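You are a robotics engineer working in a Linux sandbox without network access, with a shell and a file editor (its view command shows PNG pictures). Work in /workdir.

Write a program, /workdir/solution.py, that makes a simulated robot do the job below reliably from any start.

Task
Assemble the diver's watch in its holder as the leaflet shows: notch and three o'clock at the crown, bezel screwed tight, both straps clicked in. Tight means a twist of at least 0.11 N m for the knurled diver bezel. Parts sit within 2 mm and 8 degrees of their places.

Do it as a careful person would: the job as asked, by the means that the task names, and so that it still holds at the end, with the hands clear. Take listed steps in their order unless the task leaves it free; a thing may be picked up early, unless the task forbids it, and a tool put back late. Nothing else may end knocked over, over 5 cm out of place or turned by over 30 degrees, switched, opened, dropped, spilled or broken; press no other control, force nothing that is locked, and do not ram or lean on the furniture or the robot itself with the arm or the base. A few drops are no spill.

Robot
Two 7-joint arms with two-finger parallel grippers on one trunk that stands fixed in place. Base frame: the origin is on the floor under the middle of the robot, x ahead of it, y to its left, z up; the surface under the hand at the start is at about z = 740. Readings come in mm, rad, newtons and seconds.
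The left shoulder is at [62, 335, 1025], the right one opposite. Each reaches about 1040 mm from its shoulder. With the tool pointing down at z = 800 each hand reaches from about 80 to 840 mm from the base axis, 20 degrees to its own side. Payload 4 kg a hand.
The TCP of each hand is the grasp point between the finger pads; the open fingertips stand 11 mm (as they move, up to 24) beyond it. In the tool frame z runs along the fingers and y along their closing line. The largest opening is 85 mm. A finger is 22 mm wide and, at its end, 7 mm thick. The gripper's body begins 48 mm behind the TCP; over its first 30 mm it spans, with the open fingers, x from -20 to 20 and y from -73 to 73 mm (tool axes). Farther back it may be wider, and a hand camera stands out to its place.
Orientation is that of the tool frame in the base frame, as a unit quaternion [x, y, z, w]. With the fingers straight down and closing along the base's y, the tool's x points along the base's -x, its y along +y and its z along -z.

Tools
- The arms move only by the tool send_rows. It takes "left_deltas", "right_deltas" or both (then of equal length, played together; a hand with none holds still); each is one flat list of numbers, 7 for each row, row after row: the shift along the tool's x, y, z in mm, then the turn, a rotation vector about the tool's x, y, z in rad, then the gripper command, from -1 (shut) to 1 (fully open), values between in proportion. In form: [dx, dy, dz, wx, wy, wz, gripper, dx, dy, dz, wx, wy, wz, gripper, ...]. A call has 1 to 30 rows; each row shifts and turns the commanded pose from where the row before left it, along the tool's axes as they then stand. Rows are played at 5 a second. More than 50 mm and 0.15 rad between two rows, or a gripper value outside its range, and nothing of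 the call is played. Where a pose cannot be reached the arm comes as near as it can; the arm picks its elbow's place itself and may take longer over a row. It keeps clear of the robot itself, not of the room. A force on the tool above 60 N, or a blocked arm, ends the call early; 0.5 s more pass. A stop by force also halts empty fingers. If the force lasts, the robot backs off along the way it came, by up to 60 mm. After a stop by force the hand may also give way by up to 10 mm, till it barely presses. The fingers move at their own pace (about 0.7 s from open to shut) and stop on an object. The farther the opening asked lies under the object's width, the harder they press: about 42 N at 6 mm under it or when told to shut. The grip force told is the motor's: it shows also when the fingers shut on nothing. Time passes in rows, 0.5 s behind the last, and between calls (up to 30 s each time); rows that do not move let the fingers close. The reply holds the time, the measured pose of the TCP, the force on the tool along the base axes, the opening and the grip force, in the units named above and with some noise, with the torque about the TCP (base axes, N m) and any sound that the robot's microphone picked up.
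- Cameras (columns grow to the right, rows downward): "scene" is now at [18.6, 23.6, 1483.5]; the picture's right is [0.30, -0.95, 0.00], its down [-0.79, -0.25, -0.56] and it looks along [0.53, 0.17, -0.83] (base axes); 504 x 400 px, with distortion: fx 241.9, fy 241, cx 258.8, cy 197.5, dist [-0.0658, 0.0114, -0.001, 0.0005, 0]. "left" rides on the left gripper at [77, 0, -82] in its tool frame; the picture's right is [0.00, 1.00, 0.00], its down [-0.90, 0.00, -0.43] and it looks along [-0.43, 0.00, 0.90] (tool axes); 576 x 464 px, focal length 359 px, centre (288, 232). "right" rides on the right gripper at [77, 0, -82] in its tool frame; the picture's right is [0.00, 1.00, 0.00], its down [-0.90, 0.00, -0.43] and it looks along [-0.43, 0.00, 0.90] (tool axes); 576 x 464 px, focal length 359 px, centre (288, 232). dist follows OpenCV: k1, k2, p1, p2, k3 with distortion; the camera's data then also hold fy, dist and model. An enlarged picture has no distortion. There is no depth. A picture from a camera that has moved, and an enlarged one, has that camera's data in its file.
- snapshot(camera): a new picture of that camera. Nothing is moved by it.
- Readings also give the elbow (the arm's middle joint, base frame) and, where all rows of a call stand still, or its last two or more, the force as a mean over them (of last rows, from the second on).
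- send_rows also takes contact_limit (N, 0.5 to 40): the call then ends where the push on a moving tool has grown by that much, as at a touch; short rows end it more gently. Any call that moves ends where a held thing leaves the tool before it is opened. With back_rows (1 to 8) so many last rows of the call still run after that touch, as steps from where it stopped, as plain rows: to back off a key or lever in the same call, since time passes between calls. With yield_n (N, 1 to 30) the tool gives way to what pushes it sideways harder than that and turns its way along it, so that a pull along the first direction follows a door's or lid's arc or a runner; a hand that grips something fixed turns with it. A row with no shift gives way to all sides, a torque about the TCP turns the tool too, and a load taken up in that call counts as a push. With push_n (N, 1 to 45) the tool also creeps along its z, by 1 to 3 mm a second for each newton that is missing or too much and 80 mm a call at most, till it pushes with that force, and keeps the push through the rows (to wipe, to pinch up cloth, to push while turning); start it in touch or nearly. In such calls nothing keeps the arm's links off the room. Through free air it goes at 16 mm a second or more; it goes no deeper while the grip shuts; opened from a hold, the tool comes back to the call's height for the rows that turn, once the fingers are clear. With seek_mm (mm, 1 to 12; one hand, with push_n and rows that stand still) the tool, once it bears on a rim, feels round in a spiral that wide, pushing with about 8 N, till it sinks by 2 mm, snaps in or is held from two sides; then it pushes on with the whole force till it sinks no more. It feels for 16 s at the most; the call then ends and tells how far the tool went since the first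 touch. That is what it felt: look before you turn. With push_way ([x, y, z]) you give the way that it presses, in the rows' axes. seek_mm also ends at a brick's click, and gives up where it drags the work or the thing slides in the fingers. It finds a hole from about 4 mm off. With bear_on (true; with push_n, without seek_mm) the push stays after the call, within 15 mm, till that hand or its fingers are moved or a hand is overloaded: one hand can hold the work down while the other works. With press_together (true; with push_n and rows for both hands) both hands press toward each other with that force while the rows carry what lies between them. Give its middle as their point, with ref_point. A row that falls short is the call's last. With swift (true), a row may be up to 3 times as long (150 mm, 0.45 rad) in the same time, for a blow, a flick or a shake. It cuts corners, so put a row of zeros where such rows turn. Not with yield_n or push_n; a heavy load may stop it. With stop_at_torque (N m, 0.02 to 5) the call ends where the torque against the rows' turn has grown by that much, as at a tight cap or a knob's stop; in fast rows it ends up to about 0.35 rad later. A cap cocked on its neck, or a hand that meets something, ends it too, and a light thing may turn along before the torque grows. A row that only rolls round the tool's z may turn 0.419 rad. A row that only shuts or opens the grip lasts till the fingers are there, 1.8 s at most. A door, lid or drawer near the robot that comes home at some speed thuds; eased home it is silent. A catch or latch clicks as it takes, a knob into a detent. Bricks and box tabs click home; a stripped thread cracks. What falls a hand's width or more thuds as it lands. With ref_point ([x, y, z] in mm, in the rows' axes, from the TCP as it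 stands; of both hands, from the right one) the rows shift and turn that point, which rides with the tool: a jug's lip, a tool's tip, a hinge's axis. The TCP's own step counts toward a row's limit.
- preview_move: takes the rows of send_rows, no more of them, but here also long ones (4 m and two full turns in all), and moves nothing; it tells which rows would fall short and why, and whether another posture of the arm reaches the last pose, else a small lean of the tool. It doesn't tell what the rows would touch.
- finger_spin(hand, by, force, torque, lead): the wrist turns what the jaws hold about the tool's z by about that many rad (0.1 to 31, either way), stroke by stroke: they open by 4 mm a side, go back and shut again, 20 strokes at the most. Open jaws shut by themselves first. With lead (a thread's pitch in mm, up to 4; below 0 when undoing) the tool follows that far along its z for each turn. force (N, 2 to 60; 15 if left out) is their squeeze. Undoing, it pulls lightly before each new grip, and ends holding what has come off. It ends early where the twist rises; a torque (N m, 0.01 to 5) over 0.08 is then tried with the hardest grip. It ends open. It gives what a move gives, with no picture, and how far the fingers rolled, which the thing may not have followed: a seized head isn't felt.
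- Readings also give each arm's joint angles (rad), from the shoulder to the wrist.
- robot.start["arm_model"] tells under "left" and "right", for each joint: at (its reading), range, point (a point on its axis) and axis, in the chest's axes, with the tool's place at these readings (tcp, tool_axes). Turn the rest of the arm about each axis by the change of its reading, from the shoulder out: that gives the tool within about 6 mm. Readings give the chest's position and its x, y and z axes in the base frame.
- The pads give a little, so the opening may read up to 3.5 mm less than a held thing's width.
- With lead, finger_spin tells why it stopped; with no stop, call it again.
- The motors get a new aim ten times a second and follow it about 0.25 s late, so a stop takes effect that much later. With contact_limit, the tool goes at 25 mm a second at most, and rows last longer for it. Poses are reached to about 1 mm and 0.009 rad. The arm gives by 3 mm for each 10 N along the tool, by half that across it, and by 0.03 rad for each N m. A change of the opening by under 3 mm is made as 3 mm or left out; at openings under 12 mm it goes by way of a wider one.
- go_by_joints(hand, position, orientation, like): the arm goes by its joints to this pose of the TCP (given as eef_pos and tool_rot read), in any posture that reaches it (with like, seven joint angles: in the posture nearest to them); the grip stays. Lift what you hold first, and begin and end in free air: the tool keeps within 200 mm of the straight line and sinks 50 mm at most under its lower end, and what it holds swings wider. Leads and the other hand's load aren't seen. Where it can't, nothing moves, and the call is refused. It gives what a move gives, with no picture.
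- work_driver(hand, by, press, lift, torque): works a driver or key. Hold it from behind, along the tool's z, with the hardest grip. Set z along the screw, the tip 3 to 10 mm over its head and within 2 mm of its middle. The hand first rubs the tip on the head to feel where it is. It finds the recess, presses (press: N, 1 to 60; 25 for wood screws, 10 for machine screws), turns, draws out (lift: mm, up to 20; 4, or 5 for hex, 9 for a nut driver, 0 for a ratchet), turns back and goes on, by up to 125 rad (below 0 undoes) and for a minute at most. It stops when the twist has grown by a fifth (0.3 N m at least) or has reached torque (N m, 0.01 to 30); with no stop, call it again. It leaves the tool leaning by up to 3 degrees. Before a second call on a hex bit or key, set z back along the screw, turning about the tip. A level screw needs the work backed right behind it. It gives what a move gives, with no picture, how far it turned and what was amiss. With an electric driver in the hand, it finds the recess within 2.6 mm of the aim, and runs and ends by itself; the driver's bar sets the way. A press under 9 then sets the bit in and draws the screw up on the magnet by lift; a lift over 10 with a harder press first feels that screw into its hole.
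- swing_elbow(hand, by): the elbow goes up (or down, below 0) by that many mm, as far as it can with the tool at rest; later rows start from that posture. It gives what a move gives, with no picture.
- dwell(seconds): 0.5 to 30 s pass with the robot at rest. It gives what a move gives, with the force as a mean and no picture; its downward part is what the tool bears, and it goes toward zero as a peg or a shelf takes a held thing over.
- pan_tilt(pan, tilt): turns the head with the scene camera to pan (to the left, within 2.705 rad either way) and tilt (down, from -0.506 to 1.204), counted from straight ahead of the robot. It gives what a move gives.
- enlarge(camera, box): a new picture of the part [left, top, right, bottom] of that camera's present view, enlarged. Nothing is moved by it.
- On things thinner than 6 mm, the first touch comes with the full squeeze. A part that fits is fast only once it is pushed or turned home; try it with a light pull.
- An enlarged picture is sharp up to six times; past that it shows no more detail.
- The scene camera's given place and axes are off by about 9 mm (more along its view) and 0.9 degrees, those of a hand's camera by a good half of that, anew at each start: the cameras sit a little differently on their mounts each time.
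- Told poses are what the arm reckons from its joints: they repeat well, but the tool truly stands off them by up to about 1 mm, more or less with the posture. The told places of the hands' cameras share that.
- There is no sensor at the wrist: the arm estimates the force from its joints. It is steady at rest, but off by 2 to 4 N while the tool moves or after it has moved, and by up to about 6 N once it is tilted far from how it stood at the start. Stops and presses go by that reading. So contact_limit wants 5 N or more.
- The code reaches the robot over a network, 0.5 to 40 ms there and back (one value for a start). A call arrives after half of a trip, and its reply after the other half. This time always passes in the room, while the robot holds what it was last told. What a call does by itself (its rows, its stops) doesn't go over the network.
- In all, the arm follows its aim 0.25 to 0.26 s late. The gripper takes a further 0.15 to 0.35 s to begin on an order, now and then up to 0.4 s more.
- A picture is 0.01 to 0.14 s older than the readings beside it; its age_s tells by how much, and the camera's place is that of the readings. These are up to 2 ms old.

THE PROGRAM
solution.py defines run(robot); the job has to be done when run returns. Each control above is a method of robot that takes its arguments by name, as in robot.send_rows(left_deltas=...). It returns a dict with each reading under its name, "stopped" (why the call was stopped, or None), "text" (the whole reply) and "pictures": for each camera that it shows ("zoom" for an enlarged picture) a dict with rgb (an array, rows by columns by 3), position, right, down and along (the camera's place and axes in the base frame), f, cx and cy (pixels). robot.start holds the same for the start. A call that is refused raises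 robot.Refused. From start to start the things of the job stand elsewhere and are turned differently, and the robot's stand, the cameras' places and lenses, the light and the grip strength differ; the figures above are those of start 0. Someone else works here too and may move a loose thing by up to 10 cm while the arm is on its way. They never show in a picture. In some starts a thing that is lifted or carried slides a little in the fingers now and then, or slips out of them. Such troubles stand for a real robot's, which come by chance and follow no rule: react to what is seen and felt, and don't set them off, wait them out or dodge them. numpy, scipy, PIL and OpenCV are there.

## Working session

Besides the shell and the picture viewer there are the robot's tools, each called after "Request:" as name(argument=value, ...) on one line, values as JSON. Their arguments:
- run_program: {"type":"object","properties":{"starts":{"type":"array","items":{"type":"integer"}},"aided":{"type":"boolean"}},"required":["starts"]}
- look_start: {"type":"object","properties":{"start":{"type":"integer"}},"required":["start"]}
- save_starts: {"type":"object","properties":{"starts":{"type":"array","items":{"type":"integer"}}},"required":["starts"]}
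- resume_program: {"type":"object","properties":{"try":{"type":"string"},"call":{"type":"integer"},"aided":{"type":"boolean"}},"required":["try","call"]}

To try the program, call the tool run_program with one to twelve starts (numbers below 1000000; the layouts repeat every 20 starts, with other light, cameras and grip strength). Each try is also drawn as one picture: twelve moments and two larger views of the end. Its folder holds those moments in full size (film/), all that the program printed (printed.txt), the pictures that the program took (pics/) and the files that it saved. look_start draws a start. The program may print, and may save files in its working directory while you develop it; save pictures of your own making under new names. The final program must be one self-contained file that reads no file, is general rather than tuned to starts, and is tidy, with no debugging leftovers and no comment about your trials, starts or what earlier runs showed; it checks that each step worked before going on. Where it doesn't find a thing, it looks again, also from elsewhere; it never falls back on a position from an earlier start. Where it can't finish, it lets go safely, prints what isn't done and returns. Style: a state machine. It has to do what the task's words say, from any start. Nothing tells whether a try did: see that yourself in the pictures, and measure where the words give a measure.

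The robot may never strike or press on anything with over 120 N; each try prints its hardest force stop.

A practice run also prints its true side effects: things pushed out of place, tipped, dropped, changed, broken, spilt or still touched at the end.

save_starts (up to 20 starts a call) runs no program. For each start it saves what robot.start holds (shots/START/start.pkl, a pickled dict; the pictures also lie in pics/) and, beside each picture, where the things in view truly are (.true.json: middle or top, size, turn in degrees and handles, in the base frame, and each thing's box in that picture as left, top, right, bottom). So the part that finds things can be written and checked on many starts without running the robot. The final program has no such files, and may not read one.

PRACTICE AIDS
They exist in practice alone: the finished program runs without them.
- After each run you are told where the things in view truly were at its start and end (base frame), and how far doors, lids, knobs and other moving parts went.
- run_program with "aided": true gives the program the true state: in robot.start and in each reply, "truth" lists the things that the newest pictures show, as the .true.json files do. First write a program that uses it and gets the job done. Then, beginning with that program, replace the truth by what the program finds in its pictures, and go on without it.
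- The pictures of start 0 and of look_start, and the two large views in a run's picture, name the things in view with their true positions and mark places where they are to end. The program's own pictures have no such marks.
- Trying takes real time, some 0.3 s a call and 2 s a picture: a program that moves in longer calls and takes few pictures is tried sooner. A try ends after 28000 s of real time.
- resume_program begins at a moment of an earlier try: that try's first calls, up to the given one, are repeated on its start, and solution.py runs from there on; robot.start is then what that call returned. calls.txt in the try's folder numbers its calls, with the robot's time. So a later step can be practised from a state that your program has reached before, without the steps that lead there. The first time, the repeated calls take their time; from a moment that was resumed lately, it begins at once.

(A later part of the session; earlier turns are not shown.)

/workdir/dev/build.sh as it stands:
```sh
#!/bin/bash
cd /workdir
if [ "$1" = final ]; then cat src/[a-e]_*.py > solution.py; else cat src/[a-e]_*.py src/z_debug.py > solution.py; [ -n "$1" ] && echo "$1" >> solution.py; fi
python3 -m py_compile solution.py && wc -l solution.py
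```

Request:
run_program(starts=[267,269,262,263,160,161], aided=true)

```text
start 267: the program ran to its end; ended at 122 s after 87 calls; force stops 0; side effects: none; picture: runs/088_start267/film.png
truly, at the start (base frame, mm): steel diver case middle [613.0, 391.0, 765.0], turned -81.0 degrees; notched casing ring middle [564.0, 458.0, 761.0], turned -81.0 degrees; blue dial movement middle [521.0, 376.0, 763.0], turned -81.0 degrees; stemmed diver crown middle [622.0, 189.0, 763.0], turned -72.0 degrees; orange dial ring middle [455.0, 441.0, 760.0], turned -81.0 degrees; thick diver crystal middle [432.0, 362.0, 761.0], turned -81.0 degrees; knurled diver bezel middle [646.0, 116.0, 763.0], turned -72.0 degrees; short diver strap middle [493.0, 141.0, 762.0], turned -72.0 degrees; long diver strap middle [513.0, 72.0, 761.0], turned -72.0 degrees; strap parts board middle [544.0, 120.0, 752.0], turned -72.0 degrees; clock battery middle [407.0, -127.0, 761.0], turned -90.0 degrees; case parts board middle [520.0, 412.0, 750.0], turned -81.0 degrees; rubber shaft washer middle [407.0, -205.0, 760.0], turned -90.0 degrees; washer board middle [407.0, -215.0, 750.0], turned -90.0 degrees; blue dial pan middle [570.0, -230.0, 760.0], turned -90.0 degrees; leaflet middle [825.0, 178.0, 873.0], turned -87.0 degrees
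truly, at the end (base frame, mm): steel diver case middle [521.0, 255.0, 770.0], turned -90.0 degrees; notched casing ring middle [564.0, 458.0, 761.0], turned -81.0 degrees; blue dial movement middle [521.0, 376.0, 763.0], turned -81.0 degrees; stemmed diver crown middle [622.0, 189.0, 763.0], turned -72.0 degrees; orange dial ring middle [455.0, 441.0, 760.0], turned -81.0 degrees; thick diver crystal middle [432.0, 362.0, 761.0], turned -81.0 degrees; knurled diver bezel middle [646.0, 116.0, 763.0], turned -72.0 degrees; short diver strap middle [493.0, 141.0, 762.0], turned -72.0 degrees; long diver strap middle [513.0, 72.0, 761.0], turned -72.0 degrees; strap parts board middle [544.0, 120.0, 752.0], turned -72.0 degrees; case parts board middle [520.0, 412.0, 750.0], turned -81.0 degrees; leaflet middle [825.0, 178.0, 873.0], turned -87.0 degrees; knurled shaft nut middle [407.0, -315.0, 762.0], turned -90.0 degrees; brass shaft washer middle [407.0, -260.0, 760.0], turned -90.0 degrees; wooden clock case middle [579.0, -415.0, 751.0], turned -90.0 degrees; rubber shaft washer middle [407.0, -205.0, 760.0], turned -90.0 degrees
SET_DOWN, case: something is in the way of the hand

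start 269: the program ran to its end; ended at 197 s after 118 calls; force stops 0; side effects: none; picture: runs/088_start269/film.png
truly, at the start (base frame, mm): steel diver case middle [500.0, 236.0, 765.0], turned -120.0 degrees; notched casing ring middle [504.0, 319.0, 761.0], turned -120.0 degrees; blue dial movement middle [420.0, 283.0, 763.0], turned -120.0 degrees; stemmed diver crown middle [543.0, 83.0, 763.0], turned -81.0 degrees; orange dial ring middle [409.0, 374.0, 760.0], turned -120.0 degrees; thick diver crystal middle [342.0, 328.0, 761.0], turned -120.0 degrees; knurled diver bezel middle [555.0, 7.0, 763.0], turned -81.0 degrees; short diver strap middle [408.0, 56.0, 762.0], turned -81.0 degrees; long diver strap middle [416.0, -15.0, 761.0], turned -81.0 degrees; case parts board middle [442.0, 312.0, 750.0], turned -120.0 degrees; strap parts board middle [455.0, 27.0, 752.0], turned -81.0 degrees; leaflet middle [730.0, 239.0, 873.0], turned -85.0 degrees; clock battery middle [307.0, -227.0, 761.0], turned -90.0 degrees; rubber shaft washer middle [307.0, -305.0, 760.0], turned -90.0 degrees; washer board middle [307.0, -315.0, 750.0], turned -90.0 degrees; blue dial pan middle [470.0, -330.0, 760.0], turned -90.0 degrees
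truly, at the end (base frame, mm): steel diver case middle [420.0, 155.0, 770.0], turned -90.0 degrees; notched casing ring middle [504.0, 319.0, 761.0], turned -120.0 degrees; blue dial movement middle [420.0, 283.0, 763.0], turned -120.0 degrees; orange dial ring middle [409.0, 374.0, 760.0], turned -120.0 degrees; thick diver crystal middle [342.0, 328.0, 761.0], turned -120.0 degrees; knurled diver bezel middle [555.0, 7.0, 763.0], turned -81.0 degrees; short diver strap middle [408.0, 56.0, 762.0], turned -81.0 degrees; long diver strap middle [416.0, -15.0, 761.0], turned -81.0 degrees; strap parts board middle [455.0, 27.0, 752.0], turned -81.0 degrees; case parts board middle [442.0, 312.0, 750.0], turned -120.0 degrees; knurled shaft nut middle [307.0, -415.0, 762.0], turned -90.0 degrees; brass shaft washer middle [307.0, -360.0, 760.0], turned -90.0 degrees; rubber shaft washer middle [307.0, -305.0, 760.0], turned -90.0 degrees; leaflet middle [730.0, 239.0, 873.0], turned -85.0 degrees; blue dial pan middle [470.0, -330.0, 760.0], turned -90.0 degrees; washer board middle [307.0, -315.0, 750.0], turned -90.0 degrees
CHECK, case: the crown's hole points the wrong way

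start 262: the program ran to its end; ended at 123 s after 84 calls; force stops 0; side effects: none; picture: runs/088_start262/film.png
truly, at the start (base frame, mm): steel diver case middle [537.0, 247.0, 765.0], turned -93.0 degrees; notched casing ring middle [503.0, 322.0, 761.0], turned -93.0 degrees; blue dial movement middle [444.0, 251.0, 763.0], turned -93.0 degrees; stemmed diver crown middle [571.0, 78.0, 763.0], turned -74.0 degrees; orange dial ring middle [393.0, 327.0, 760.0], turned -93.0 degrees; thick diver crystal middle [354.0, 255.0, 761.0], turned -93.0 degrees; knurled diver bezel middle [592.0, 4.0, 763.0], turned -74.0 degrees; short diver strap middle [440.0, 35.0, 762.0], turned -74.0 degrees; long diver strap middle [457.0, -35.0, 761.0], turned -74.0 degrees; case parts board middle [451.0, 287.0, 750.0], turned -93.0 degrees; strap parts board middle [491.0, 12.0, 752.0], turned -74.0 degrees; clock battery middle [407.0, -227.0, 761.0], turned -90.0 degrees; rubber shaft washer middle [407.0, -305.0, 760.0], turned -90.0 degrees; washer board middle [407.0, -315.0, 750.0], turned -90.0 degrees; brass shaft washer middle [407.0, -360.0, 760.0], turned -90.0 degrees
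truly, at the end (base frame, mm): steel diver case middle [519.0, 155.0, 770.0], turned -90.0 degrees; notched casing ring middle [503.0, 322.0, 761.0], turned -93.0 degrees; blue dial movement middle [444.0, 251.0, 763.0], turned -93.0 degrees; stemmed diver crown middle [571.0, 78.0, 763.0], turned -74.0 degrees; orange dial ring middle [393.0, 327.0, 760.0], turned -93.0 degrees; thick diver crystal middle [354.0, 255.0, 761.0], turned -93.0 degrees; knurled diver bezel middle [592.0, 4.0, 763.0], turned -74.0 degrees; short diver strap middle [440.0, 35.0, 762.0], turned -74.0 degrees; long diver strap middle [457.0, -35.0, 761.0], turned -74.0 degrees; strap parts board middle [491.0, 12.0, 752.0], turned -74.0 degrees; case parts board middle [451.0, 287.0, 750.0], turned -93.0 degrees; knurled shaft nut middle [407.0, -415.0, 762.0], turned -90.0 degrees; brass shaft washer middle [407.0, -360.0, 760.0], turned -90.0 degrees; rubber shaft washer middle [407.0, -305.0, 760.0], turned -90.0 degrees; leaflet middle [836.0, 73.0, 873.0], turned -101.0 degrees; washer board middle [407.0, -315.0, 750.0], turned -90.0 degrees
SET_DOWN, case: something is in the way of the hand

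start 263: the program ran to its end; ended at 184 s after 109 calls; force stops 0; side effects: none; picture: runs/088_start263/film.png
truly, at the start (base frame, mm): steel diver case middle [619.0, 285.0, 765.0], turned -96.0 degrees; notched casing ring middle [588.0, 362.0, 761.0], turned -96.0 degrees; blue dial movement middle [526.0, 294.0, 763.0], turned -96.0 degrees; stemmed diver crown middle [608.0, 32.0, 763.0], turned -101.0 degrees; orange dial ring middle [479.0, 373.0, 760.0], turned -96.0 degrees; thick diver crystal middle [437.0, 303.0, 761.0], turned -96.0 degrees; knurled diver bezel middle [592.0, -44.0, 763.0], turned -101.0 degrees; short diver strap middle [472.0, 54.0, 762.0], turned -101.0 degrees; long diver strap middle [455.0, -16.0, 761.0], turned -101.0 degrees; strap parts board middle [506.0, 10.0, 752.0], turned -101.0 degrees; clock battery middle [407.0, -227.0, 761.0], turned -90.0 degrees; rubber shaft washer middle [407.0, -305.0, 760.0], turned -90.0 degrees; case parts board middle [535.0, 330.0, 750.0], turned -96.0 degrees; washer board middle [407.0, -315.0, 750.0], turned -90.0 degrees; brass shaft washer middle [407.0, -360.0, 760.0], turned -90.0 degrees; blue dial pan middle [570.0, -330.0, 760.0], turned -90.0 degrees
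truly, at the end (base frame, mm): steel diver case middle [520.0, 155.0, 770.0], turned -90.0 degrees; notched casing ring middle [588.0, 362.0, 761.0], turned -96.0 degrees; blue dial movement middle [526.0, 294.0, 763.0], turned -96.0 degrees; stemmed diver crown middle [608.0, 32.0, 763.0], turned -101.0 degrees; orange dial ring middle [479.0, 373.0, 760.0], turned -96.0 degrees; thick diver crystal middle [437.0, 303.0, 761.0], turned -96.0 degrees; knurled diver bezel middle [592.0, -44.0, 763.0], turned -101.0 degrees; short diver strap middle [472.0, 54.0, 762.0], turned -101.0 degrees; long diver strap middle [455.0, -16.0, 761.0], turned -101.0 degrees; strap parts board middle [506.0, 10.0, 752.0], turned -101.0 degrees; case parts board middle [535.0, 330.0, 750.0], turned -96.0 degrees; knurled shaft nut middle [407.0, -415.0, 762.0], turned -90.0 degrees; brass shaft washer middle [407.0, -360.0, 760.0], turned -90.0 degrees; rubber shaft washer middle [407.0, -305.0, 760.0], turned -90.0 degrees; washer board middle [407.0, -315.0, 750.0], turned -90.0 degrees; leaflet middle [819.0, 226.0, 873.0], turned -84.0 degrees
CHECK, case: the crown's hole points the wrong way

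start 160: the program ran to its end; ended at 195 s after 115 calls; force stops 0; side effects: none; picture: runs/088_start160/film.png
truly, at the start (base frame, mm): steel diver case middle [610.0, 238.0, 765.0], turned -101.0 degrees; notched casing ring middle [586.0, 318.0, 761.0], turned -101.0 degrees; blue dial movement middle [518.0, 255.0, 763.0], turned -101.0 degrees; stemmed diver crown middle [607.0, 64.0, 763.0], turned -99.0 degrees; orange dial ring middle [478.0, 338.0, 760.0], turned -101.0 degrees; thick diver crystal middle [430.0, 272.0, 761.0], turned -101.0 degrees; knurled diver bezel middle [595.0, -12.0, 763.0], turned -99.0 degrees; short diver strap middle [470.0, 81.0, 762.0], turned -99.0 degrees; long diver strap middle [456.0, 10.0, 761.0], turned -99.0 degrees; strap parts board middle [507.0, 38.0, 752.0], turned -99.0 degrees; clock battery middle [407.0, -227.0, 761.0], turned -90.0 degrees; case parts board middle [530.0, 290.0, 750.0], turned -101.0 degrees; rubber shaft washer middle [407.0, -305.0, 760.0], turned -90.0 degrees; washer board middle [407.0, -315.0, 750.0], turned -90.0 degrees; blue dial pan middle [570.0, -330.0, 760.0], turned -90.0 degrees; dial rest middle [570.0, -330.0, 746.0], turned -90.0 degrees
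truly, at the end (base frame, mm): steel diver case middle [521.0, 155.0, 770.0], turned -90.0 degrees; notched casing ring middle [586.0, 318.0, 761.0], turned -101.0 degrees; blue dial movement middle [518.0, 255.0, 763.0], turned -101.0 degrees; orange dial ring middle [478.0, 338.0, 760.0], turned -101.0 degrees; thick diver crystal middle [430.0, 272.0, 761.0], turned -101.0 degrees; knurled diver bezel middle [595.0, -12.0, 763.0], turned -99.0 degrees; short diver strap middle [470.0, 81.0, 762.0], turned -99.0 degrees; long diver strap middle [456.0, 10.0, 761.0], turned -99.0 degrees; strap parts board middle [507.0, 38.0, 752.0], turned -99.0 degrees; case parts board middle [530.0, 290.0, 750.0], turned -101.0 degrees; knurled shaft nut middle [407.0, -415.0, 762.0], turned -90.0 degrees; brass shaft washer middle [407.0, -360.0, 760.0], turned -90.0 degrees; rubber shaft washer middle [407.0, -305.0, 760.0], turned -90.0 degrees; washer board middle [407.0, -315.0, 750.0], turned -90.0 degrees; blue dial pan middle [570.0, -330.0, 760.0], turned -90.0 degrees; dial rest middle [570.0, -330.0, 746.0], turned -90.0 degrees
CHECK, case: the crown's hole points the wrong way

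start 161: the program ran to its end; ended at 120 s after 84 calls; force stops 0; side effects: none; picture: runs/088_start161/film.png
truly, at the start (base frame, mm): steel diver case middle [662.0, 268.0, 765.0], turned -86.0 degrees; notched casing ring middle [619.0, 339.0, 761.0], turned -86.0 degrees; blue dial movement middle [569.0, 261.0, 763.0], turned -86.0 degrees; stemmed diver crown middle [619.0, 17.0, 763.0], turned -86.0 degrees; orange dial ring middle [509.0, 331.0, 760.0], turned -86.0 degrees; thick diver crystal middle [480.0, 255.0, 761.0], turned -86.0 degrees; knurled diver bezel middle [624.0, -60.0, 763.0], turned -86.0 degrees; short diver strap middle [482.0, 3.0, 762.0], turned -86.0 degrees; long diver strap middle [484.0, -69.0, 761.0], turned -86.0 degrees; strap parts board middle [527.0, -31.0, 752.0], turned -86.0 degrees; clock battery middle [457.0, -227.0, 761.0], turned -90.0 degrees; case parts board middle [572.0, 297.0, 750.0], turned -86.0 degrees; rubber shaft washer middle [457.0, -305.0, 760.0], turned -90.0 degrees; washer board middle [457.0, -315.0, 750.0], turned -90.0 degrees; blue dial pan middle [620.0, -330.0, 760.0], turned -90.0 degrees; dial rest middle [620.0, -330.0, 746.0], turned -90.0 degrees
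truly, at the end (base frame, mm): steel diver case middle [569.0, 156.0, 770.0], turned -90.0 degrees; notched casing ring middle [619.0, 339.0, 761.0], turned -86.0 degrees; blue dial movement middle [569.0, 261.0, 763.0], turned -86.0 degrees; orange dial ring middle [509.0, 331.0, 760.0], turned -86.0 degrees; thick diver crystal middle [480.0, 255.0, 761.0], turned -86.0 degrees; knurled diver bezel middle [624.0, -60.0, 763.0], turned -86.0 degrees; short diver strap middle [482.0, 3.0, 762.0], turned -86.0 degrees; long diver strap middle [484.0, -69.0, 761.0], turned -86.0 degrees; case parts board middle [572.0, 297.0, 750.0], turned -86.0 degrees; strap parts board middle [527.0, -31.0, 752.0], turned -86.0 degrees; knurled shaft nut middle [457.0, -415.0, 762.0], turned -90.0 degrees; brass shaft washer middle [457.0, -360.0, 760.0], turned -90.0 degrees; rubber shaft washer middle [457.0, -305.0, 760.0], turned -90.0 degrees; leaflet middle [846.0, 187.0, 873.0], turned -93.0 degrees; washer board middle [457.0, -315.0, 750.0], turned -90.0 degrees; clock battery middle [457.0, -227.0, 761.0], turned -90.0 degrees
SET_DOWN, case: something is in the way of the hand
```

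```bash
cd /workdir; cp -r src /tmp/src_089; dev/build.sh '_stress(drops=1)'
```

```text
2201 solution.py
```

Request:
run_program(starts=[162,163,164,165,166,168], aided=true)

```text
start 162: the program ran to its end; ended at 1229 s after 575 calls; force stops 0; side effects: none; picture: runs/089_start162/film.png
truly, at the start (base frame, mm): steel diver case middle [537.0, 247.0, 765.0], turned -93.0 degrees; notched casing ring middle [502.0, 323.0, 761.0], turned -93.0 degrees; blue dial movement middle [444.0, 251.0, 763.0], turned -93.0 degrees; stemmed diver crown middle [571.0, 79.0, 763.0], turned -74.0 degrees; orange dial ring middle [393.0, 328.0, 760.0], turned -93.0 degrees; thick diver crystal middle [354.0, 255.0, 761.0], turned -93.0 degrees; knurled diver bezel middle [592.0, 4.0, 763.0], turned -74.0 degrees; short diver strap middle [440.0, 35.0, 762.0], turned -74.0 degrees; long diver strap middle [457.0, -35.0, 761.0], turned -74.0 degrees; case parts board middle [451.0, 287.0, 750.0], turned -93.0 degrees; strap parts board middle [491.0, 12.0, 752.0], turned -74.0 degrees; clock battery middle [407.0, -227.0, 761.0], turned -90.0 degrees; rubber shaft washer middle [407.0, -305.0, 760.0], turned -90.0 degrees; washer board middle [407.0, -315.0, 750.0], turned -90.0 degrees
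truly, at the end (base frame, mm): steel diver case middle [519.0, 155.0, 770.0], turned -90.0 degrees; notched casing ring middle [519.0, 156.0, 768.0], turned -89.0 degrees; blue dial movement middle [439.0, 168.0, 727.0], turned -119.0 degrees; stemmed diver crown middle [571.0, 79.0, 763.0], turned -74.0 degrees; orange dial ring middle [393.0, 328.0, 760.0], turned -93.0 degrees; thick diver crystal middle [354.0, 256.0, 761.0], turned -93.0 degrees; knurled diver bezel middle [592.0, 4.0, 763.0], turned -74.0 degrees; short diver strap middle [440.0, 35.0, 762.0], turned -74.0 degrees; long diver strap middle [457.0, -35.0, 761.0], turned -74.0 degrees; case parts board middle [451.0, 287.0, 750.0], turned -93.0 degrees; knurled shaft nut middle [407.0, -415.0, 762.0], turned -90.0 degrees; brass shaft washer middle [407.0, -360.0, 760.0], turned -90.0 degrees; strap parts board middle [491.0, 12.0, 752.0], turned -74.0 degrees; rubber shaft washer middle [407.0, -305.0, 760.0], turned -90.0 degrees; washer board middle [407.0, -315.0, 750.0], turned -90.0 degrees; leaflet middle [836.0, 73.0, 873.0], turned -101.0 degrees
SET_DOWN, case: dropped on purpose
CHECK, case: the case is not seated in the holder
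PICK, case: the fingers did not get hold of it
SET_ASIDE, case: stopped in row 4 (left hand): the held thing left the tool; the commanded pose is now the measured one
CHECK, case: the case is not seated in the holder
SET_ASIDE, case: stopped in row 1 (left hand): the held thing left the tool; the commanded pose is now the measured one
CHECK, case: the case is not seated in the holder
SET_ASIDE, case: stopped in row 4 (left hand): the held thing left the tool; the commanded pose is now the measured one
CHECK, case: the case is not seated in the holder
SET_ASIDE, case: stopped in row 1 (left hand): the held thing left the tool; the commanded pose is now the measured one
CHECK, case: the case is not seated in the holder
SET_ASIDE, case: it does not come to lie flat
SET_DOWN, casing ring: dropped on purpose
CHECK, casing ring: it is not at its seat
SET_DOWN, movement: dropped on purpose
CHECK, movement: it is not at its seat
The movement is nowhere to be seen.
Not done: movement, crown, dial ring, crystal, bezel, short strap, long strap

start 163: the program ran to its end; ended at 1680 s after 936 calls; force stops 0; side effects: none; picture: runs/089_start163/film.png
truly, at the start (base frame, mm): steel diver case middle [619.0, 285.0, 765.0], turned -96.0 degrees; notched casing ring middle [588.0, 362.0, 761.0], turned -96.0 degrees; blue dial movement middle [526.0, 294.0, 763.0], turned -96.0 degrees; stemmed diver crown middle [608.0, 32.0, 763.0], turned -101.0 degrees; orange dial ring middle [479.0, 373.0, 760.0], turned -96.0 degrees; thick diver crystal middle [437.0, 303.0, 761.0], turned -96.0 degrees; knurled diver bezel middle [592.0, -44.0, 763.0], turned -101.0 degrees; short diver strap middle [472.0, 54.0, 762.0], turned -101.0 degrees; long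 diver strap middle [455.0, -16.0, 761.0], turned -101.0 degrees; case parts board middle [535.0, 330.0, 750.0], turned -96.0 degrees; strap parts board middle [506.0, 10.0, 752.0], turned -101.0 degrees; clock battery middle [407.0, -227.0, 761.0], turned -90.0 degrees; rubber shaft washer middle [407.0, -305.0, 760.0], turned -90.0 degrees; leaflet middle [819.0, 226.0, 873.0], turned -84.0 degrees; washer board middle [407.0, -315.0, 750.0], turned -90.0 degrees
truly, at the end (base frame, mm): steel diver case middle [520.0, 156.0, 770.0], turned -89.0 degrees; notched casing ring middle [520.0, 156.0, 768.0], turned -89.0 degrees; blue dial movement middle [520.0, 156.0, 770.0], turned -90.0 degrees; stemmed diver crown middle [520.0, 135.0, 768.0], turned -86.0 degrees; orange dial ring middle [520.0, 156.0, 773.0], turned -87.0 degrees; thick diver crystal middle [490.0, 199.0, 747.0], turned -89.0 degrees; knurled diver bezel middle [592.0, -44.0, 763.0], turned -101.0 degrees; short diver strap middle [472.0, 54.0, 762.0], turned -101.0 degrees; long diver strap middle [455.0, -16.0, 761.0], turned -101.0 degrees; strap parts board middle [506.0, 10.0, 752.0], turned -101.0 degrees; case parts board middle [535.0, 330.0, 750.0], turned -96.0 degrees; knurled shaft nut middle [407.0, -415.0, 762.0], turned -90.0 degrees; brass shaft washer middle [407.0, -360.0, 760.0], turned -90.0 degrees; rubber shaft washer middle [407.0, -305.0, 760.0], turned -90.0 degrees; washer board middle [407.0, -315.0, 750.0], turned -90.0 degrees; leaflet middle [819.0, 226.0, 873.0], turned -84.0 degrees
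SET_DOWN, case: dropped on purpose
CHECK, case: the case is not seated in the holder
SET_DOWN, casing ring: dropped on purpose
CHECK, casing ring: it is not at its seat
SET_DOWN, movement: dropped on purpose
CHECK, movement: it is not at its seat
SLIDE_IN, crown: dropped on purpose
CHECK, crown: it is not at its seat
SET_DOWN, dial ring: dropped on purpose
CHECK, dial ring: it is not at its seat
PICK, dial ring: the fingers did not get hold of it
PICK, dial ring: the fingers did not get hold of it
SET_DOWN, crystal: dropped on purpose
FEEL, crystal: the fingers met nothing
The crystal is nowhere to be seen.
Not done: crystal, bezel, short strap, long strap

start 164: the program ran to its end; ended at 2509 s after 1544 calls; force stops 0; side effects: none; picture: runs/089_start164/film.png
truly, at the start (base frame, mm): steel diver case middle [665.0, 353.0, 765.0], turned -78.0 degrees; notched casing ring middle [612.0, 417.0, 761.0], turned -78.0 degrees; blue dial movement middle [574.0, 333.0, 763.0], turned -78.0 degrees; stemmed diver crown middle [626.0, 78.0, 763.0], turned -71.0 degrees; orange dial ring middle [504.0, 394.0, 760.0], turned -78.0 degrees; thick diver crystal middle [486.0, 314.0, 761.0], turned -78.0 degrees; knurled diver bezel middle [652.0, 5.0, 763.0], turned -71.0 degrees; short diver strap middle [498.0, 28.0, 762.0], turned -71.0 degrees; long diver strap middle [520.0, -41.0, 761.0], turned -71.0 degrees; clock battery middle [457.0, -177.0, 761.0], turned -90.0 degrees; strap parts board middle [550.0, 8.0, 752.0], turned -71.0 degrees; case parts board middle [571.0, 370.0, 750.0], turned -78.0 degrees; rubber shaft washer middle [457.0, -255.0, 760.0], turned -90.0 degrees; washer board middle [457.0, -265.0, 750.0],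 turned -90.0 degrees; brass shaft washer middle [457.0, -310.0, 760.0], turned -90.0 degrees
truly, at the end (base frame, mm): steel diver case middle [570.0, 206.0, 770.0], turned -90.0 degrees; notched casing ring middle [570.0, 207.0, 768.0], turned -93.0 degrees; blue dial movement middle [570.0, 206.0, 769.0], turned -85.0 degrees; stemmed diver crown middle [570.0, 186.0, 768.0], turned -90.0 degrees; orange dial ring middle [570.0, 206.0, 773.0], turned -90.0 degrees; thick diver crystal middle [570.0, 206.0, 775.0], turned 80.0 degrees; knurled diver bezel middle [570.0, 206.0, 775.0], turned -106.0 degrees; short diver strap middle [639.0, 206.0, 769.0], turned -90.0 degrees; long diver strap middle [488.0, 206.0, 768.0], turned -90.0 degrees; case parts board middle [571.0, 370.0, 750.0], turned -78.0 degrees; strap parts board middle [558.0, -16.0, 752.0], turned -71.0 degrees; knurled shaft nut middle [457.0, -365.0, 762.0], turned -90.0 degrees; brass shaft washer middle [457.0, -310.0, 760.0], turned -90.0 degrees; rubber shaft washer middle [457.0, -255.0, 760.0], turned -90.0 degrees; washer board middle [457.0, -265.0, 750.0], turned -90.0 degrees; leaflet middle [890.0, 162.0, 873.0], turned -100.0 degrees
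SET_DOWN, case: dropped on purpose
CHECK, case: the case is not seated in the holder
SET_DOWN, casing ring: dropped on purpose
CHECK, casing ring: it is not at its seat
SET_DOWN, movement: dropped on purpose
SLIDE_IN, crown: dropped on purpose
CHECK, crown: it is not at its seat
SLIDE_IN, crown: the stem does not go into its hole
SLIDE_IN, crown: the stem does not go into its hole
SLIDE_IN, crown: the stem does not go into its hole
SET_DOWN, dial ring: dropped on purpose
CHECK, dial ring: it is not at its seat
SET_DOWN, crystal: dropped on purpose
FEEL, crystal: the fingers met nothing
LAY_ON, bezel: dropped on purpose
CHECK, bezel: it is not at its seat
LAY_ON, short strap: dropped on purpose
CHECK, short strap: it is not at its seat
LAY_ON, long strap: dropped on purpose
CHECK, long strap: it is not at its seat
NUDGE, watch: the crown does not go home
NUDGE, watch: the crown does not go home
NUDGE, watch: the crown does not go home
NUDGE, watch: the crown does not go home
NUDGE, watch: the crown does not go home
NUDGE, watch: the crown does not go home
NUDGE, watch: the crown does not go home
NUDGE, watch: the crown does not go home
NUDGE, watch: the crown does not go home
NUDGE, watch: the crown does not go home
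NUDGE, watch: the crown does not go home
NUDGE, watch: the crown does not go home
The watch is assembled.

start 165: the program ran to its end; ended at 2713 s after 1511 calls; force stops 0; side effects: none; picture: runs/089_start165/film.png
truly, at the start (base frame, mm): steel diver case middle [626.0, 300.0, 765.0], turned -85.0 degrees; notched casing ring middle [582.0, 370.0, 761.0], turned -85.0 degrees; blue dial movement middle [534.0, 291.0, 763.0], turned -85.0 degrees; stemmed diver crown middle [594.0, 49.0, 763.0], turned -90.0 degrees; orange dial ring middle [472.0, 360.0, 760.0], turned -85.0 degrees; thick diver crystal middle [444.0, 283.0, 761.0], turned -85.0 degrees; knurled diver bezel middle [595.0, -28.0, 763.0], turned -90.0 degrees; short diver strap middle [457.0, 44.0, 762.0], turned -90.0 degrees; long diver strap middle [455.0, -28.0, 761.0], turned -90.0 degrees; clock battery middle [407.0, -177.0, 761.0], turned -90.0 degrees; strap parts board middle [499.0, 8.0, 752.0], turned -90.0 degrees; rubber shaft washer middle [407.0, -255.0, 760.0], turned -90.0 degrees; washer board middle [407.0, -265.0, 750.0], turned -90.0 degrees; brass shaft washer middle [407.0, -310.0, 760.0], turned -90.0 degrees; case parts board middle [535.0, 327.0, 750.0], turned -85.0 degrees; blue dial pan middle [570.0, -280.0, 760.0], turned -90.0 degrees
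truly, at the end (base frame, mm): steel diver case middle [520.0, 206.0, 770.0], turned -90.0 degrees; notched casing ring middle [520.0, 207.0, 768.0], turned -91.0 degrees; blue dial movement middle [520.0, 206.0, 769.0], turned -91.0 degrees; stemmed diver crown middle [520.0, 186.0, 768.0], turned -90.0 degrees; orange dial ring middle [520.0, 207.0, 773.0], turned -109.0 degrees; thick diver crystal middle [520.0, 206.0, 775.0], turned 53.0 degrees; knurled diver bezel middle [520.0, 206.0, 775.0], turned -68.0 degrees; short diver strap middle [589.0, 207.0, 769.0], turned -89.0 degrees; long diver strap middle [439.0, 206.0, 768.0], turned -90.0 degrees; case parts board middle [535.0, 333.0, 750.0], turned -85.0 degrees; knurled shaft nut middle [407.0, -365.0, 762.0], turned -90.0 degrees; brass shaft washer middle [407.0, -310.0, 760.0], turned -90.0 degrees; strap parts board middle [500.0, 8.0, 752.0], turned -90.0 degrees; rubber shaft washer middle [407.0, -255.0, 760.0], turned -90.0 degrees; washer board middle [407.0, -265.0, 750.0], turned -90.0 degrees; clock battery middle [407.0, -177.0, 761.0], turned -90.0 degrees
SET_DOWN, case: dropped on purpose
CHECK, case: the case is not seated in the holder
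SET_DOWN, casing ring: dropped on purpose
CHECK, casing ring: it is not at its seat
SET_ASIDE, casing ring: stopped in row 3 (left hand): the held thing left the tool; the commanded pose is now the measured one
CHECK, casing ring: it is not at its seat
SET_DOWN, movement: dropped on purpose
CHECK, movement: it is not at its seat
STIR, movement: stopped in row 8 (left hand): the force on the tool changed by as much as was asked; the commanded pose now lies on the row's line, as far along as the tool got
SLIDE_IN, crown: dropped on purpose
CHECK, crown: it is not at its seat
SET_DOWN, dial ring: dropped on purpose
CHECK, dial ring: it is not at its seat
PICK, dial ring: the fingers did not get hold of it
PICK, dial ring: the fingers did not get hold of it
PICK, dial ring: the fingers did not get hold of it
PICK, dial ring: the fingers did not get hold of it
SET_DOWN, crystal: dropped on purpose
FEEL, crystal: the fingers met nothing
LAY_ON, bezel: dropped on purpose
CHECK, bezel: it is not at its seat
LAY_ON, short strap: dropped on purpose
CHECK, short strap: it is not at its seat
DRAG, short strap: there is no room for the fingers
SET_ASIDE, short strap: stopped in row 1 (left hand): the held thing left the tool; the commanded pose is now the measured one
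CHECK, short strap: it is not at its seat
LAY_ON, long strap: dropped on purpose
CHECK, long strap: it is not at its seat
The watch is assembled.

start 166: the program ran to its end; ended at 1504 s after 775 calls; force stops 0; side effects: none; picture: runs/089_start166/film.png
truly, at the start (base frame, mm): steel diver case middle [552.0, 254.0, 765.0], turned -87.0 degrees; notched casing ring middle [510.0, 326.0, 761.0], turned -87.0 degrees; blue dial movement middle [459.0, 249.0, 763.0], turned -87.0 degrees; stemmed diver crown middle [563.0, 69.0, 763.0], turned -72.0 degrees; orange dial ring middle [400.0, 320.0, 760.0], turned -87.0 degrees; thick diver crystal middle [369.0, 244.0, 761.0], turned -87.0 degrees; knurled diver bezel middle [587.0, -5.0, 763.0], turned -72.0 degrees; short diver strap middle [434.0, 21.0, 762.0], turned -72.0 degrees; long diver strap middle [454.0, -48.0, 761.0], turned -72.0 degrees; case parts board middle [462.0, 285.0, 750.0], turned -87.0 degrees; strap parts board middle [486.0, 0.0, 752.0], turned -72.0 degrees; clock battery middle [407.0, -227.0, 761.0], turned -90.0 degrees; rubber shaft washer middle [407.0, -305.0, 760.0], turned -90.0 degrees; washer board middle [407.0, -315.0, 750.0], turned -90.0 degrees; blue dial pan middle [570.0, -330.0, 760.0], turned -90.0 degrees; brass shaft washer middle [407.0, -360.0, 760.0], turned -90.0 degrees
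truly, at the end (base frame, mm): steel diver case middle [521.0, 155.0, 770.0], turned -92.0 degrees; notched casing ring middle [521.0, 155.0, 768.0], turned -92.0 degrees; blue dial movement middle [521.0, 155.0, 770.0], turned -91.0 degrees; orange dial ring middle [400.0, 320.0, 760.0], turned -87.0 degrees; thick diver crystal middle [369.0, 244.0, 761.0], turned -87.0 degrees; knurled diver bezel middle [599.0, -20.0, 763.0], turned -67.0 degrees; short diver strap middle [445.0, -6.0, 762.0], turned -68.0 degrees; long diver strap middle [470.0, -74.0, 761.0], turned -68.0 degrees; case parts board middle [462.0, 285.0, 750.0], turned -87.0 degrees; strap parts board middle [498.0, -24.0, 752.0], turned -68.0 degrees; blue dial pan middle [570.0, -330.0, 760.0], turned -90.0 degrees; dial rest middle [570.0, -330.0, 746.0], turned -90.0 degrees; knurled shaft nut middle [407.0, -415.0, 762.0], turned -90.0 degrees; brass shaft washer middle [407.0, -360.0, 760.0], turned -90.0 degrees; rubber shaft washer middle [407.0, -305.0, 760.0], turned -90.0 degrees; wooden clock case middle [579.0, -515.0, 751.0], turned -90.0 degrees
SET_DOWN, case: dropped on purpose
CHECK, case: the case is not seated in the holder
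SET_ASIDE, case: stopped in row 6 (left hand): the held thing left the tool; the commanded pose is now the measured one
CHECK, case: the case is not seated in the holder
SET_DOWN, casing ring: dropped on purpose
CHECK, casing ring: it is not at its seat
SET_DOWN, movement: dropped on purpose
CHECK, movement: it is not at its seat
The crown is nowhere to be seen.
Not done: crown, dial ring, crystal, bezel, short strap, long strap

start 168: the program ran to its end; ended at 1310 s after 770 calls; force stops 0; side effects: none; picture: runs/089_start168/film.png
truly, at the start (base frame, mm): steel diver case middle [664.0, 270.0, 765.0], turned -90.0 degrees; notched casing ring middle [627.0, 344.0, 761.0], turned -90.0 degrees; blue dial movement middle [571.0, 270.0, 763.0], turned -90.0 degrees; stemmed diver crown middle [694.0, -19.0, 763.0], turned -113.0 degrees; orange dial ring middle [517.0, 344.0, 760.0], turned -90.0 degrees; thick diver crystal middle [481.0, 270.0, 761.0], turned -90.0 degrees; knurled diver bezel middle [663.0, -90.0, 763.0], turned -113.0 degrees; short diver strap middle [565.0, 31.0, 762.0], turned -113.0 degrees; long diver strap middle [534.0, -34.0, 761.0], turned -113.0 degrees; case parts board middle [577.0, 306.0, 750.0], turned -90.0 degrees; clock battery middle [507.0, -227.0, 761.0], turned -90.0 degrees; strap parts board middle [590.0, -19.0, 752.0], turned -113.0 degrees; rubber shaft washer middle [507.0, -305.0, 760.0], turned -90.0 degrees
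truly, at the end (base frame, mm): steel diver case middle [620.0, 156.0, 770.0], turned -90.0 degrees; notched casing ring middle [620.0, 156.0, 768.0], turned -91.0 degrees; blue dial movement middle [620.0, 156.0, 770.0], turned -91.0 degrees; stemmed diver crown middle [620.0, 136.0, 768.0], turned -90.0 degrees; orange dial ring middle [530.0, 304.0, 750.0], turned -90.0 degrees; thick diver crystal middle [482.0, 270.0, 761.0], turned -90.0 degrees; knurled diver bezel middle [663.0, -90.0, 763.0], turned -113.0 degrees; short diver strap middle [565.0, 31.0, 762.0], turned -113.0 degrees; long diver strap middle [534.0, -34.0, 761.0], turned -113.0 degrees; case parts board middle [577.0, 306.0, 750.0], turned -90.0 degrees; knurled shaft nut middle [507.0, -415.0, 762.0], turned -90.0 degrees; brass shaft washer middle [507.0, -360.0, 760.0], turned -90.0 degrees; rubber shaft washer middle [507.0, -305.0, 760.0], turned -90.0 degrees; washer board middle [507.0, -315.0, 750.0], turned -90.0 degrees; clock battery middle [507.0, -227.0, 761.0], turned -90.0 degrees; strap parts board middle [590.0, -19.0, 752.0], turned -113.0 degrees
SET_DOWN, case: dropped on purpose
CHECK, case: the case is not seated in the holder
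SET_DOWN, casing ring: dropped on purpose
CHECK, casing ring: it is not at its seat
SET_DOWN, movement: dropped on purpose
SLIDE_IN, crown: dropped on purpose
CHECK, crown: it is not at its seat
SET_DOWN, dial ring: dropped on purpose
CHECK, dial ring: it is not at its seat
SET_DOWN, dial ring: stopped in row 3 (left hand): the held thing left the tool; the commanded pose is now the measured one
CHECK, dial ring: it is not at its seat
SET_DOWN, dial ring: stopped in row 3 (left hand): the held thing left the tool; the commanded pose is now the measured one
CHECK, dial ring: it is not at its seat
SET_DOWN, dial ring: stopped in row 3 (left hand): the held thing left the tool; the commanded pose is now the measured one
CHECK, dial ring: it is not at its seat
SET_DOWN, dial ring: stopped in row 3 (left hand): the held thing left the tool; the commanded pose is now the measured one
CHECK, dial ring: it is not at its seat
SET_DOWN, dial ring: stopped in row 3 (left hand): the held thing left the tool; the commanded pose is now the measured one
CHECK, dial ring: it is not at its seat
SET_DOWN, dial ring: stopped in row 3 (left hand): the held thing left the tool; the commanded pose is now the measured one
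Not done: dial ring, crystal, bezel, short strap, long strap
```

```bash
cd /workdir; cat dev/story.sh; echo == 166; grep -nE "^[A-Z]|grip of|TROUBLE|T stemmed|T strap parts|  !" runs/089_start166/log.txt | sed -n '/DROP\|^[0-9]*:SHOVE/,$p' | grep -E "stemmed|SHOVE|strap parts|FIND crown|STIR|DRAG" | cut -c1-150 | head -40; echo == 162; grep -E "^[A-Z]|grip of|TROUBLE|T blue dial mov|  !|DROP" runs/089_start162/log.txt | sed -n '/^PICK movement/,$p' | cut -c1-150 | head -24
```

```text
#!/bin/bash
# story.sh RUN PARTWORD [n]: states, and the last true pose of the part before each
awk -v W="$2" '/DROP|FLIP/{p=1} $0 ~ "T .*" W {t=$0; sub(/.*T [a-z ]*/,"",t)} /T strap parts board|T case parts board/{b=$0; sub(/.*board /,"",b)} /grip of/{g=$0; sub(/ *grip of /,"",g); sub(/grounded.*/,"",g)} p&&/^(PICK|SHOVE|DRAG|SET_ASIDE|STIR|CLICK|TURN_OVER|CENTRE)/{print $1, "c" $(NF-6), "true", t; next} p&&/DROP|TROUBLE/{print substr($0,1,90)} p&&/grip of/{print "      ", g}' runs/$1/log.txt | head -${3:-30} | cut -c1-150
== 166
118:SHOVE case  call 151 t 304 cpu 232 w 84.8/0.1 
124:      T stemmed diver crown [574.0, 53.0, 762.0] -37.0 86 [756.0, 769.0]
128:      T strap parts board [498.0, -22.0, 752.0] -68.0 0 [740.0, 765.0]
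131:      T stemmed diver crown [574.0, 52.0, 762.0] -37.0 86 [756.0, 769.0]
134:      T strap parts board [498.0, -23.0, 752.0] -68.0 0 [740.0, 765.0]
152:SHOVE case  call 160 t 347 cpu 287 w 84.8/0.0 
153:DRAG case  call 160 t 347 cpu 287 w 84.8/0.0 
174:      T stemmed diver crown [584.0, 46.0, 760.0] -87.0 90 [749.0, 770.0]
177:      T strap parts board [498.0, -24.0, 752.0] -68.0 0 [740.0, 765.0]
179:      T stemmed diver crown [584.0, 46.0, 760.0] -98.0 90 [749.0, 770.0]
196:      T stemmed diver crown [584.0, 46.0, 760.0] -121.0 90 [749.0, 770.0]
200:      T stemmed diver crown [584.0, 46.0, 760.0] 175.0 90 [749.0, 770.0]
259:      T stemmed diver crown [584.0, 46.0, 760.0] 149.0 90 [749.0, 770.0]
262:      T stemmed diver crown [584.0, 46.0, 760.0] -174.0 90 [749.0, 770.0]
264:      T stemmed diver crown [584.0, 46.0, 760.0] 167.0 90 [749.0, 770.0]
267:      T stemmed diver crown [584.0, 46.0, 760.0] -143.0 90 [749.0, 770.0]
292:      T stemmed diver crown [584.0, 46.0, 760.0] -106.0 90 [749.0, 770.0]
295:      T stemmed diver crown [584.0, 46.0, 760.0] 165.0 90 [749.0, 770.0]
449:      T stemmed diver crown [584.0, 46.0, 760.0] -104.0 90 [749.0, 770.0]
451:      T stemmed diver crown [584.0, 46.0, 760.0] -108.0 90 [749.0, 770.0]
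453:      T stemmed diver crown [584.0, 46.0, 760.0] -113.0 90 [749.0, 770.0]
456:      T stemmed diver crown [584.0, 46.0, 760.0] 148.0 90 [749.0, 770.0]
476:      T stemmed diver crown [584.0, 46.0, 760.0] 153.0 90 [749.0, 770.0]
479:      T stemmed diver crown [584.0, 46.0, 760.0] 148.0 90 [749.0, 770.0]
564:FIND crown  call 520 t 1084 cpu 544 w 85.3/0.0 
572:STIR crown  call 561 t 1160 cpu 582 w 85.3/0.1 
579:FIND crown  call 567 t 1176 cpu 582 w 0.0/23.0 
582:STIR crown  call 597 t 1220 cpu 601 w 85.3/0.0 
588:FIND crown  call 604 t 1235 cpu 601 w 0.0/25.4 
591:STIR crown  call 634 t 1277 cpu 618 w 85.3/0.1 
598:FIND crown  call 641 t 1292 cpu 618 w 0.0/23.9 
== 162
PICK movement  call 471 t 1051 cpu 701 w 84.8/0.0 
    grip of part [444.32 251.45 759.31] yaw -92.6 tilt 0.0 side -93 tips [0.  0.  2.1] w 38.0 pitch 0  grounded False
SET_DOWN movement  call 478 t 1062 cpu 701 w 38.1/16.6 
      T blue dial movement [444.0, 252.0, 787.0] -93.0 0 [784.0, 791.0]
  DROP at row 2 of 5
      T blue dial movement [454.0, 190.0, 741.0] -117.0 180 [738.0, 745.0]
      T blue dial movement [454.0, 190.0, 738.0] -117.0 180 [734.0, 741.0]
  TROUBLE Trouble('dropped on purpose')
RECOVER movement  call 481 t 1066 cpu 701 w 45.9/0.0 
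      T blue dial movement [454.0, 191.0, 727.0] -117.0 180 [723.0, 730.0]
      T blue dial movement [454.0, 190.0, 727.0] -117.0 180 [723.0, 730.0]
      T blue dial movement [453.0, 190.0, 727.0] -117.0 180 [723.0, 731.0]
      T blue dial movement [453.0, 189.0, 727.0] -117.0 180 [724.0, 731.0]
      T blue dial movement [453.0, 188.0, 727.0] -117.0 180 [723.0, 731.0]
CHECK movement  call 486 t 1077 cpu 701 w 84.8/0.1 
      T blue dial movement [452.0, 188.0, 727.0] -117.0 180 [723.0, 730.0]
      T blue dial movement [452.0, 188.0, 726.0] -117.0 180 [723.0, 730.0]
      T blue dial movement [452.0, 188.0, 727.0] -117.0 180 [723.0, 731.0]
      T blue dial movement [452.0, 188.0, 727.0] -117.0 180 [723.0, 730.0]
      T blue dial movement [452.0, 188.0, 727.0] -117.0 180 [723.0, 731.0]
      T blue dial movement [452.0, 188.0, 727.0] -117.0 180 [723.0, 730.0]
  TROUBLE Trouble('it is not at its seat')
RECOVER movement  call 492 t 1083 cpu 702 w 84.8/0.0 
      T blue dial movement [452.0, 188.0, 727.0] -118.0 180 [723.0, 730.0]
```

```bash
cd /workdir; grep -E "^[A-Z]|grip of|TROUBLE|T orange|  !|DROP|land" runs/089_start168/log.txt | sed -n '/^SET_DOWN dial ring/,$p' | grep -v "^RECOVER\|^CHECK\|TROUBLE" | cut -c1-140 | head -36; echo == 163;  grep -E "^[A-Z]|grip of|TROUBLE|T thick|  !|DROP|survey|stray" runs/089_start163/log.txt | sed -n '/^SET_DOWN crystal/,$p' | cut -c1-150 | uniq | head -40; grep "fit crystal" runs/089_start163/log.txt | awk '{print $3,$4}' | uniq | tr '\n' ' '
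```

```text
SET_DOWN dial ring  call 413 t 700 cpu 258 w 37.5/19.3 
      T orange dial ring [516.0, 344.0, 787.0] -90.0 0 [786.0, 788.0]
  DROP at row 1 of 9
      T orange dial ring [533.0, 313.0, 755.0] -91.0 16 [748.0, 763.0]
FIND dial ring  call 431 t 731 cpu 259 w 85.3/0.0 
PICK dial ring  call 457 t 769 cpu 281 w 85.3/0.1 
    grip of part [533.24 313.35 755.11] yaw -91.0 tilt 15.6 side -75 tips [ 0.14 -0.52 -1.92] w 37.7 pitch 0 aside grounded False
    land 3 [0.1  0.29 0.05] yaw -0.06 F [-0.2  1.8  3.3]
      T orange dial ring [534.0, 313.0, 755.0] -91.0 16 [748.0, 763.0]
SET_ASIDE dial ring  call 465 t 790 cpu 282 w 38.1/19.0 
      T orange dial ring [534.0, 313.0, 790.0] -91.0 16 [783.0, 798.0]
      T orange dial ring [534.0, 313.0, 791.0] -91.0 16 [783.0, 799.0]
      T orange dial ring [543.0, 302.0, 806.0] -91.0 17 [798.0, 813.0]
      T orange dial ring [543.0, 303.0, 760.0] -91.0 17 [753.0, 768.0]
      T orange dial ring [544.0, 303.0, 761.0] -91.0 17 [753.0, 769.0]
      T orange dial ring [544.0, 303.0, 759.0] -91.0 17 [751.0, 767.0]
      T orange dial ring [544.0, 303.0, 757.0] -91.0 17 [749.0, 765.0]
      T orange dial ring [543.0, 303.0, 755.0] -91.0 15 [748.0, 762.0]
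      T orange dial ring [543.0, 304.0, 752.0] -91.0 6 [748.0, 756.0]
      T orange dial ring [543.0, 303.0, 751.0] -91.0 4 [748.0, 754.0]
      T orange dial ring [543.0, 304.0, 750.0] -91.0 0 [749.0, 751.0]
FIND dial ring  call 478 t 806 cpu 282 w 47.2/0.1 
PICK dial ring  call 485 t 812 cpu 293 w 85.3/0.1 
    grip of part [542.24 303.92 748.91] yaw -90.1 tilt 0.0 side -90 tips [0. 0. 0.] w 37.7 pitch 0  grounded True
    land 2 [0.05 0.23 0.32] yaw 0.22 F [-1.3  1.1  4.6]
SET_DOWN dial ring  call 493 t 833 cpu 293 w 37.5/18.3 
      ! 494 send_rows ['stopped in row 3 (left hand): the held thing left the tool; the commanded pose is now the measured one']
      T orange dial ring [540.0, 304.0, 750.0] -91.0 0 [749.0, 751.0]
FIND dial ring  call 510 t 862 cpu 295 w 85.3/0.1 
PICK dial ring  call 537 t 902 cpu 316 w 85.3/0.1 
    grip of part [540.13 303.82 748.91] yaw -90.0 tilt 0.0 side -90 tips [0. 0. 0.] w 37.7 pitch 0  grounded True
    land 7 [ 0.07  0.22 -0.38] yaw -0.00 F [ 1.2 -0.6  1.5]
SET_DOWN dial ring  call 550 t 928 cpu 316 w 37.5/18.2 
      ! 551 send_rows ['stopped in row 3 (left hand): the held thing left the tool; the commanded pose is now the measured one']
      T orange dial ring [538.0, 304.0, 750.0] -91.0 0 [749.0, 751.0]
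FIND dial ring  call 567 t 957 cpu 317 w 85.3/0.1 
== 163
SET_DOWN crystal  call 651 t 1154 cpu 391 w 38.4/17.4 
      T thick diver crystal [437.0, 304.0, 787.0] -96.0 0 [785.0, 788.0]
  DROP at row 3 of 7
      T thick diver crystal [490.0, 199.0, 747.0] -89.0 15 [740.0, 753.0]
  TROUBLE Trouble('dropped on purpose')
RECOVER crystal  call 654 t 1159 cpu 391 w 47.2/0.0 
CHECK crystal  call 659 t 1170 cpu 391 w 85.2/0.1 
FEEL crystal  call 665 t 1176 cpu 393 w 85.2/0.0 
  TROUBLE Trouble('the fingers met nothing')
RECOVER crystal  call 676 t 1190 cpu 393 w 0.0/25.1 
FIND crystal  call 682 t 1202 cpu 393 w 84.8/0.0 
    stray [502.   192.8  764.21]
    survey crystal [(489.0, 197.0, 0), (584.0, 265.0, 0), (562.0, 287.0, 0)]
STIR crystal  call 724 t 1283 cpu 444 w 84.8/0.0 
FIND crystal  call 729 t 1302 cpu 444 w 0.0/29.3 
    stray [502.   192.8  764.21]
    survey crystal [(489.0, 196.0, 0), (577.0, 322.0, 0), (584.0, 265.0, 0)]
STIR crystal  call 762 t 1356 cpu 477 w 85.2/0.1 
FIND crystal  call 767 t 1376 cpu 478 w 0.0/26.0 
    stray [502.   192.8  764.21]
    survey crystal [(489.0, 197.0, 0), (584.0, 265.0, 0), (384.0, -18.0, 0)]
STIR crystal  call 798 t 1431 cpu 511 w 85.2/0.0 
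FIND crystal  call 807 t 1458 cpu 511 w 0.0/28.6 
    stray [502.   192.   764.21]
    survey crystal [(489.0, 197.0, 0), (584.0, 265.0, 0), (682.0, 322.0, 0)]
    survey crystal [(382.0, -12.0, 0), (410.0, 130.0, 0), (402.0, 93.0, 0)]
    survey crystal [(442.0, 296.0, 0), (413.0, 273.0, 0), (382.0, -20.0, 0)]
    survey crystal []
    survey crystal [(488.0, 81.0, 0), (500.0, 116.0, 0)]
GIVE_UP crystal  call 933 t 1668 cpu 609 w 85.2/0.1 
LEAVE crystal  call 934 t 1677 cpu 609 w 85.2/0.0 
[113, 114] [117, 118] [125, 126] [127, 128] [129, 130] [131, 132] [139, 140] [141, 142] [143, 144] [151, 152] [153, 154] [155, 156] [163, 164] [165, 166] [167, 168] [175, 176] [177, 178] [179, 180] [187, 188] [189, 190] [191, 192] [205, 206] [207, 208] 
```

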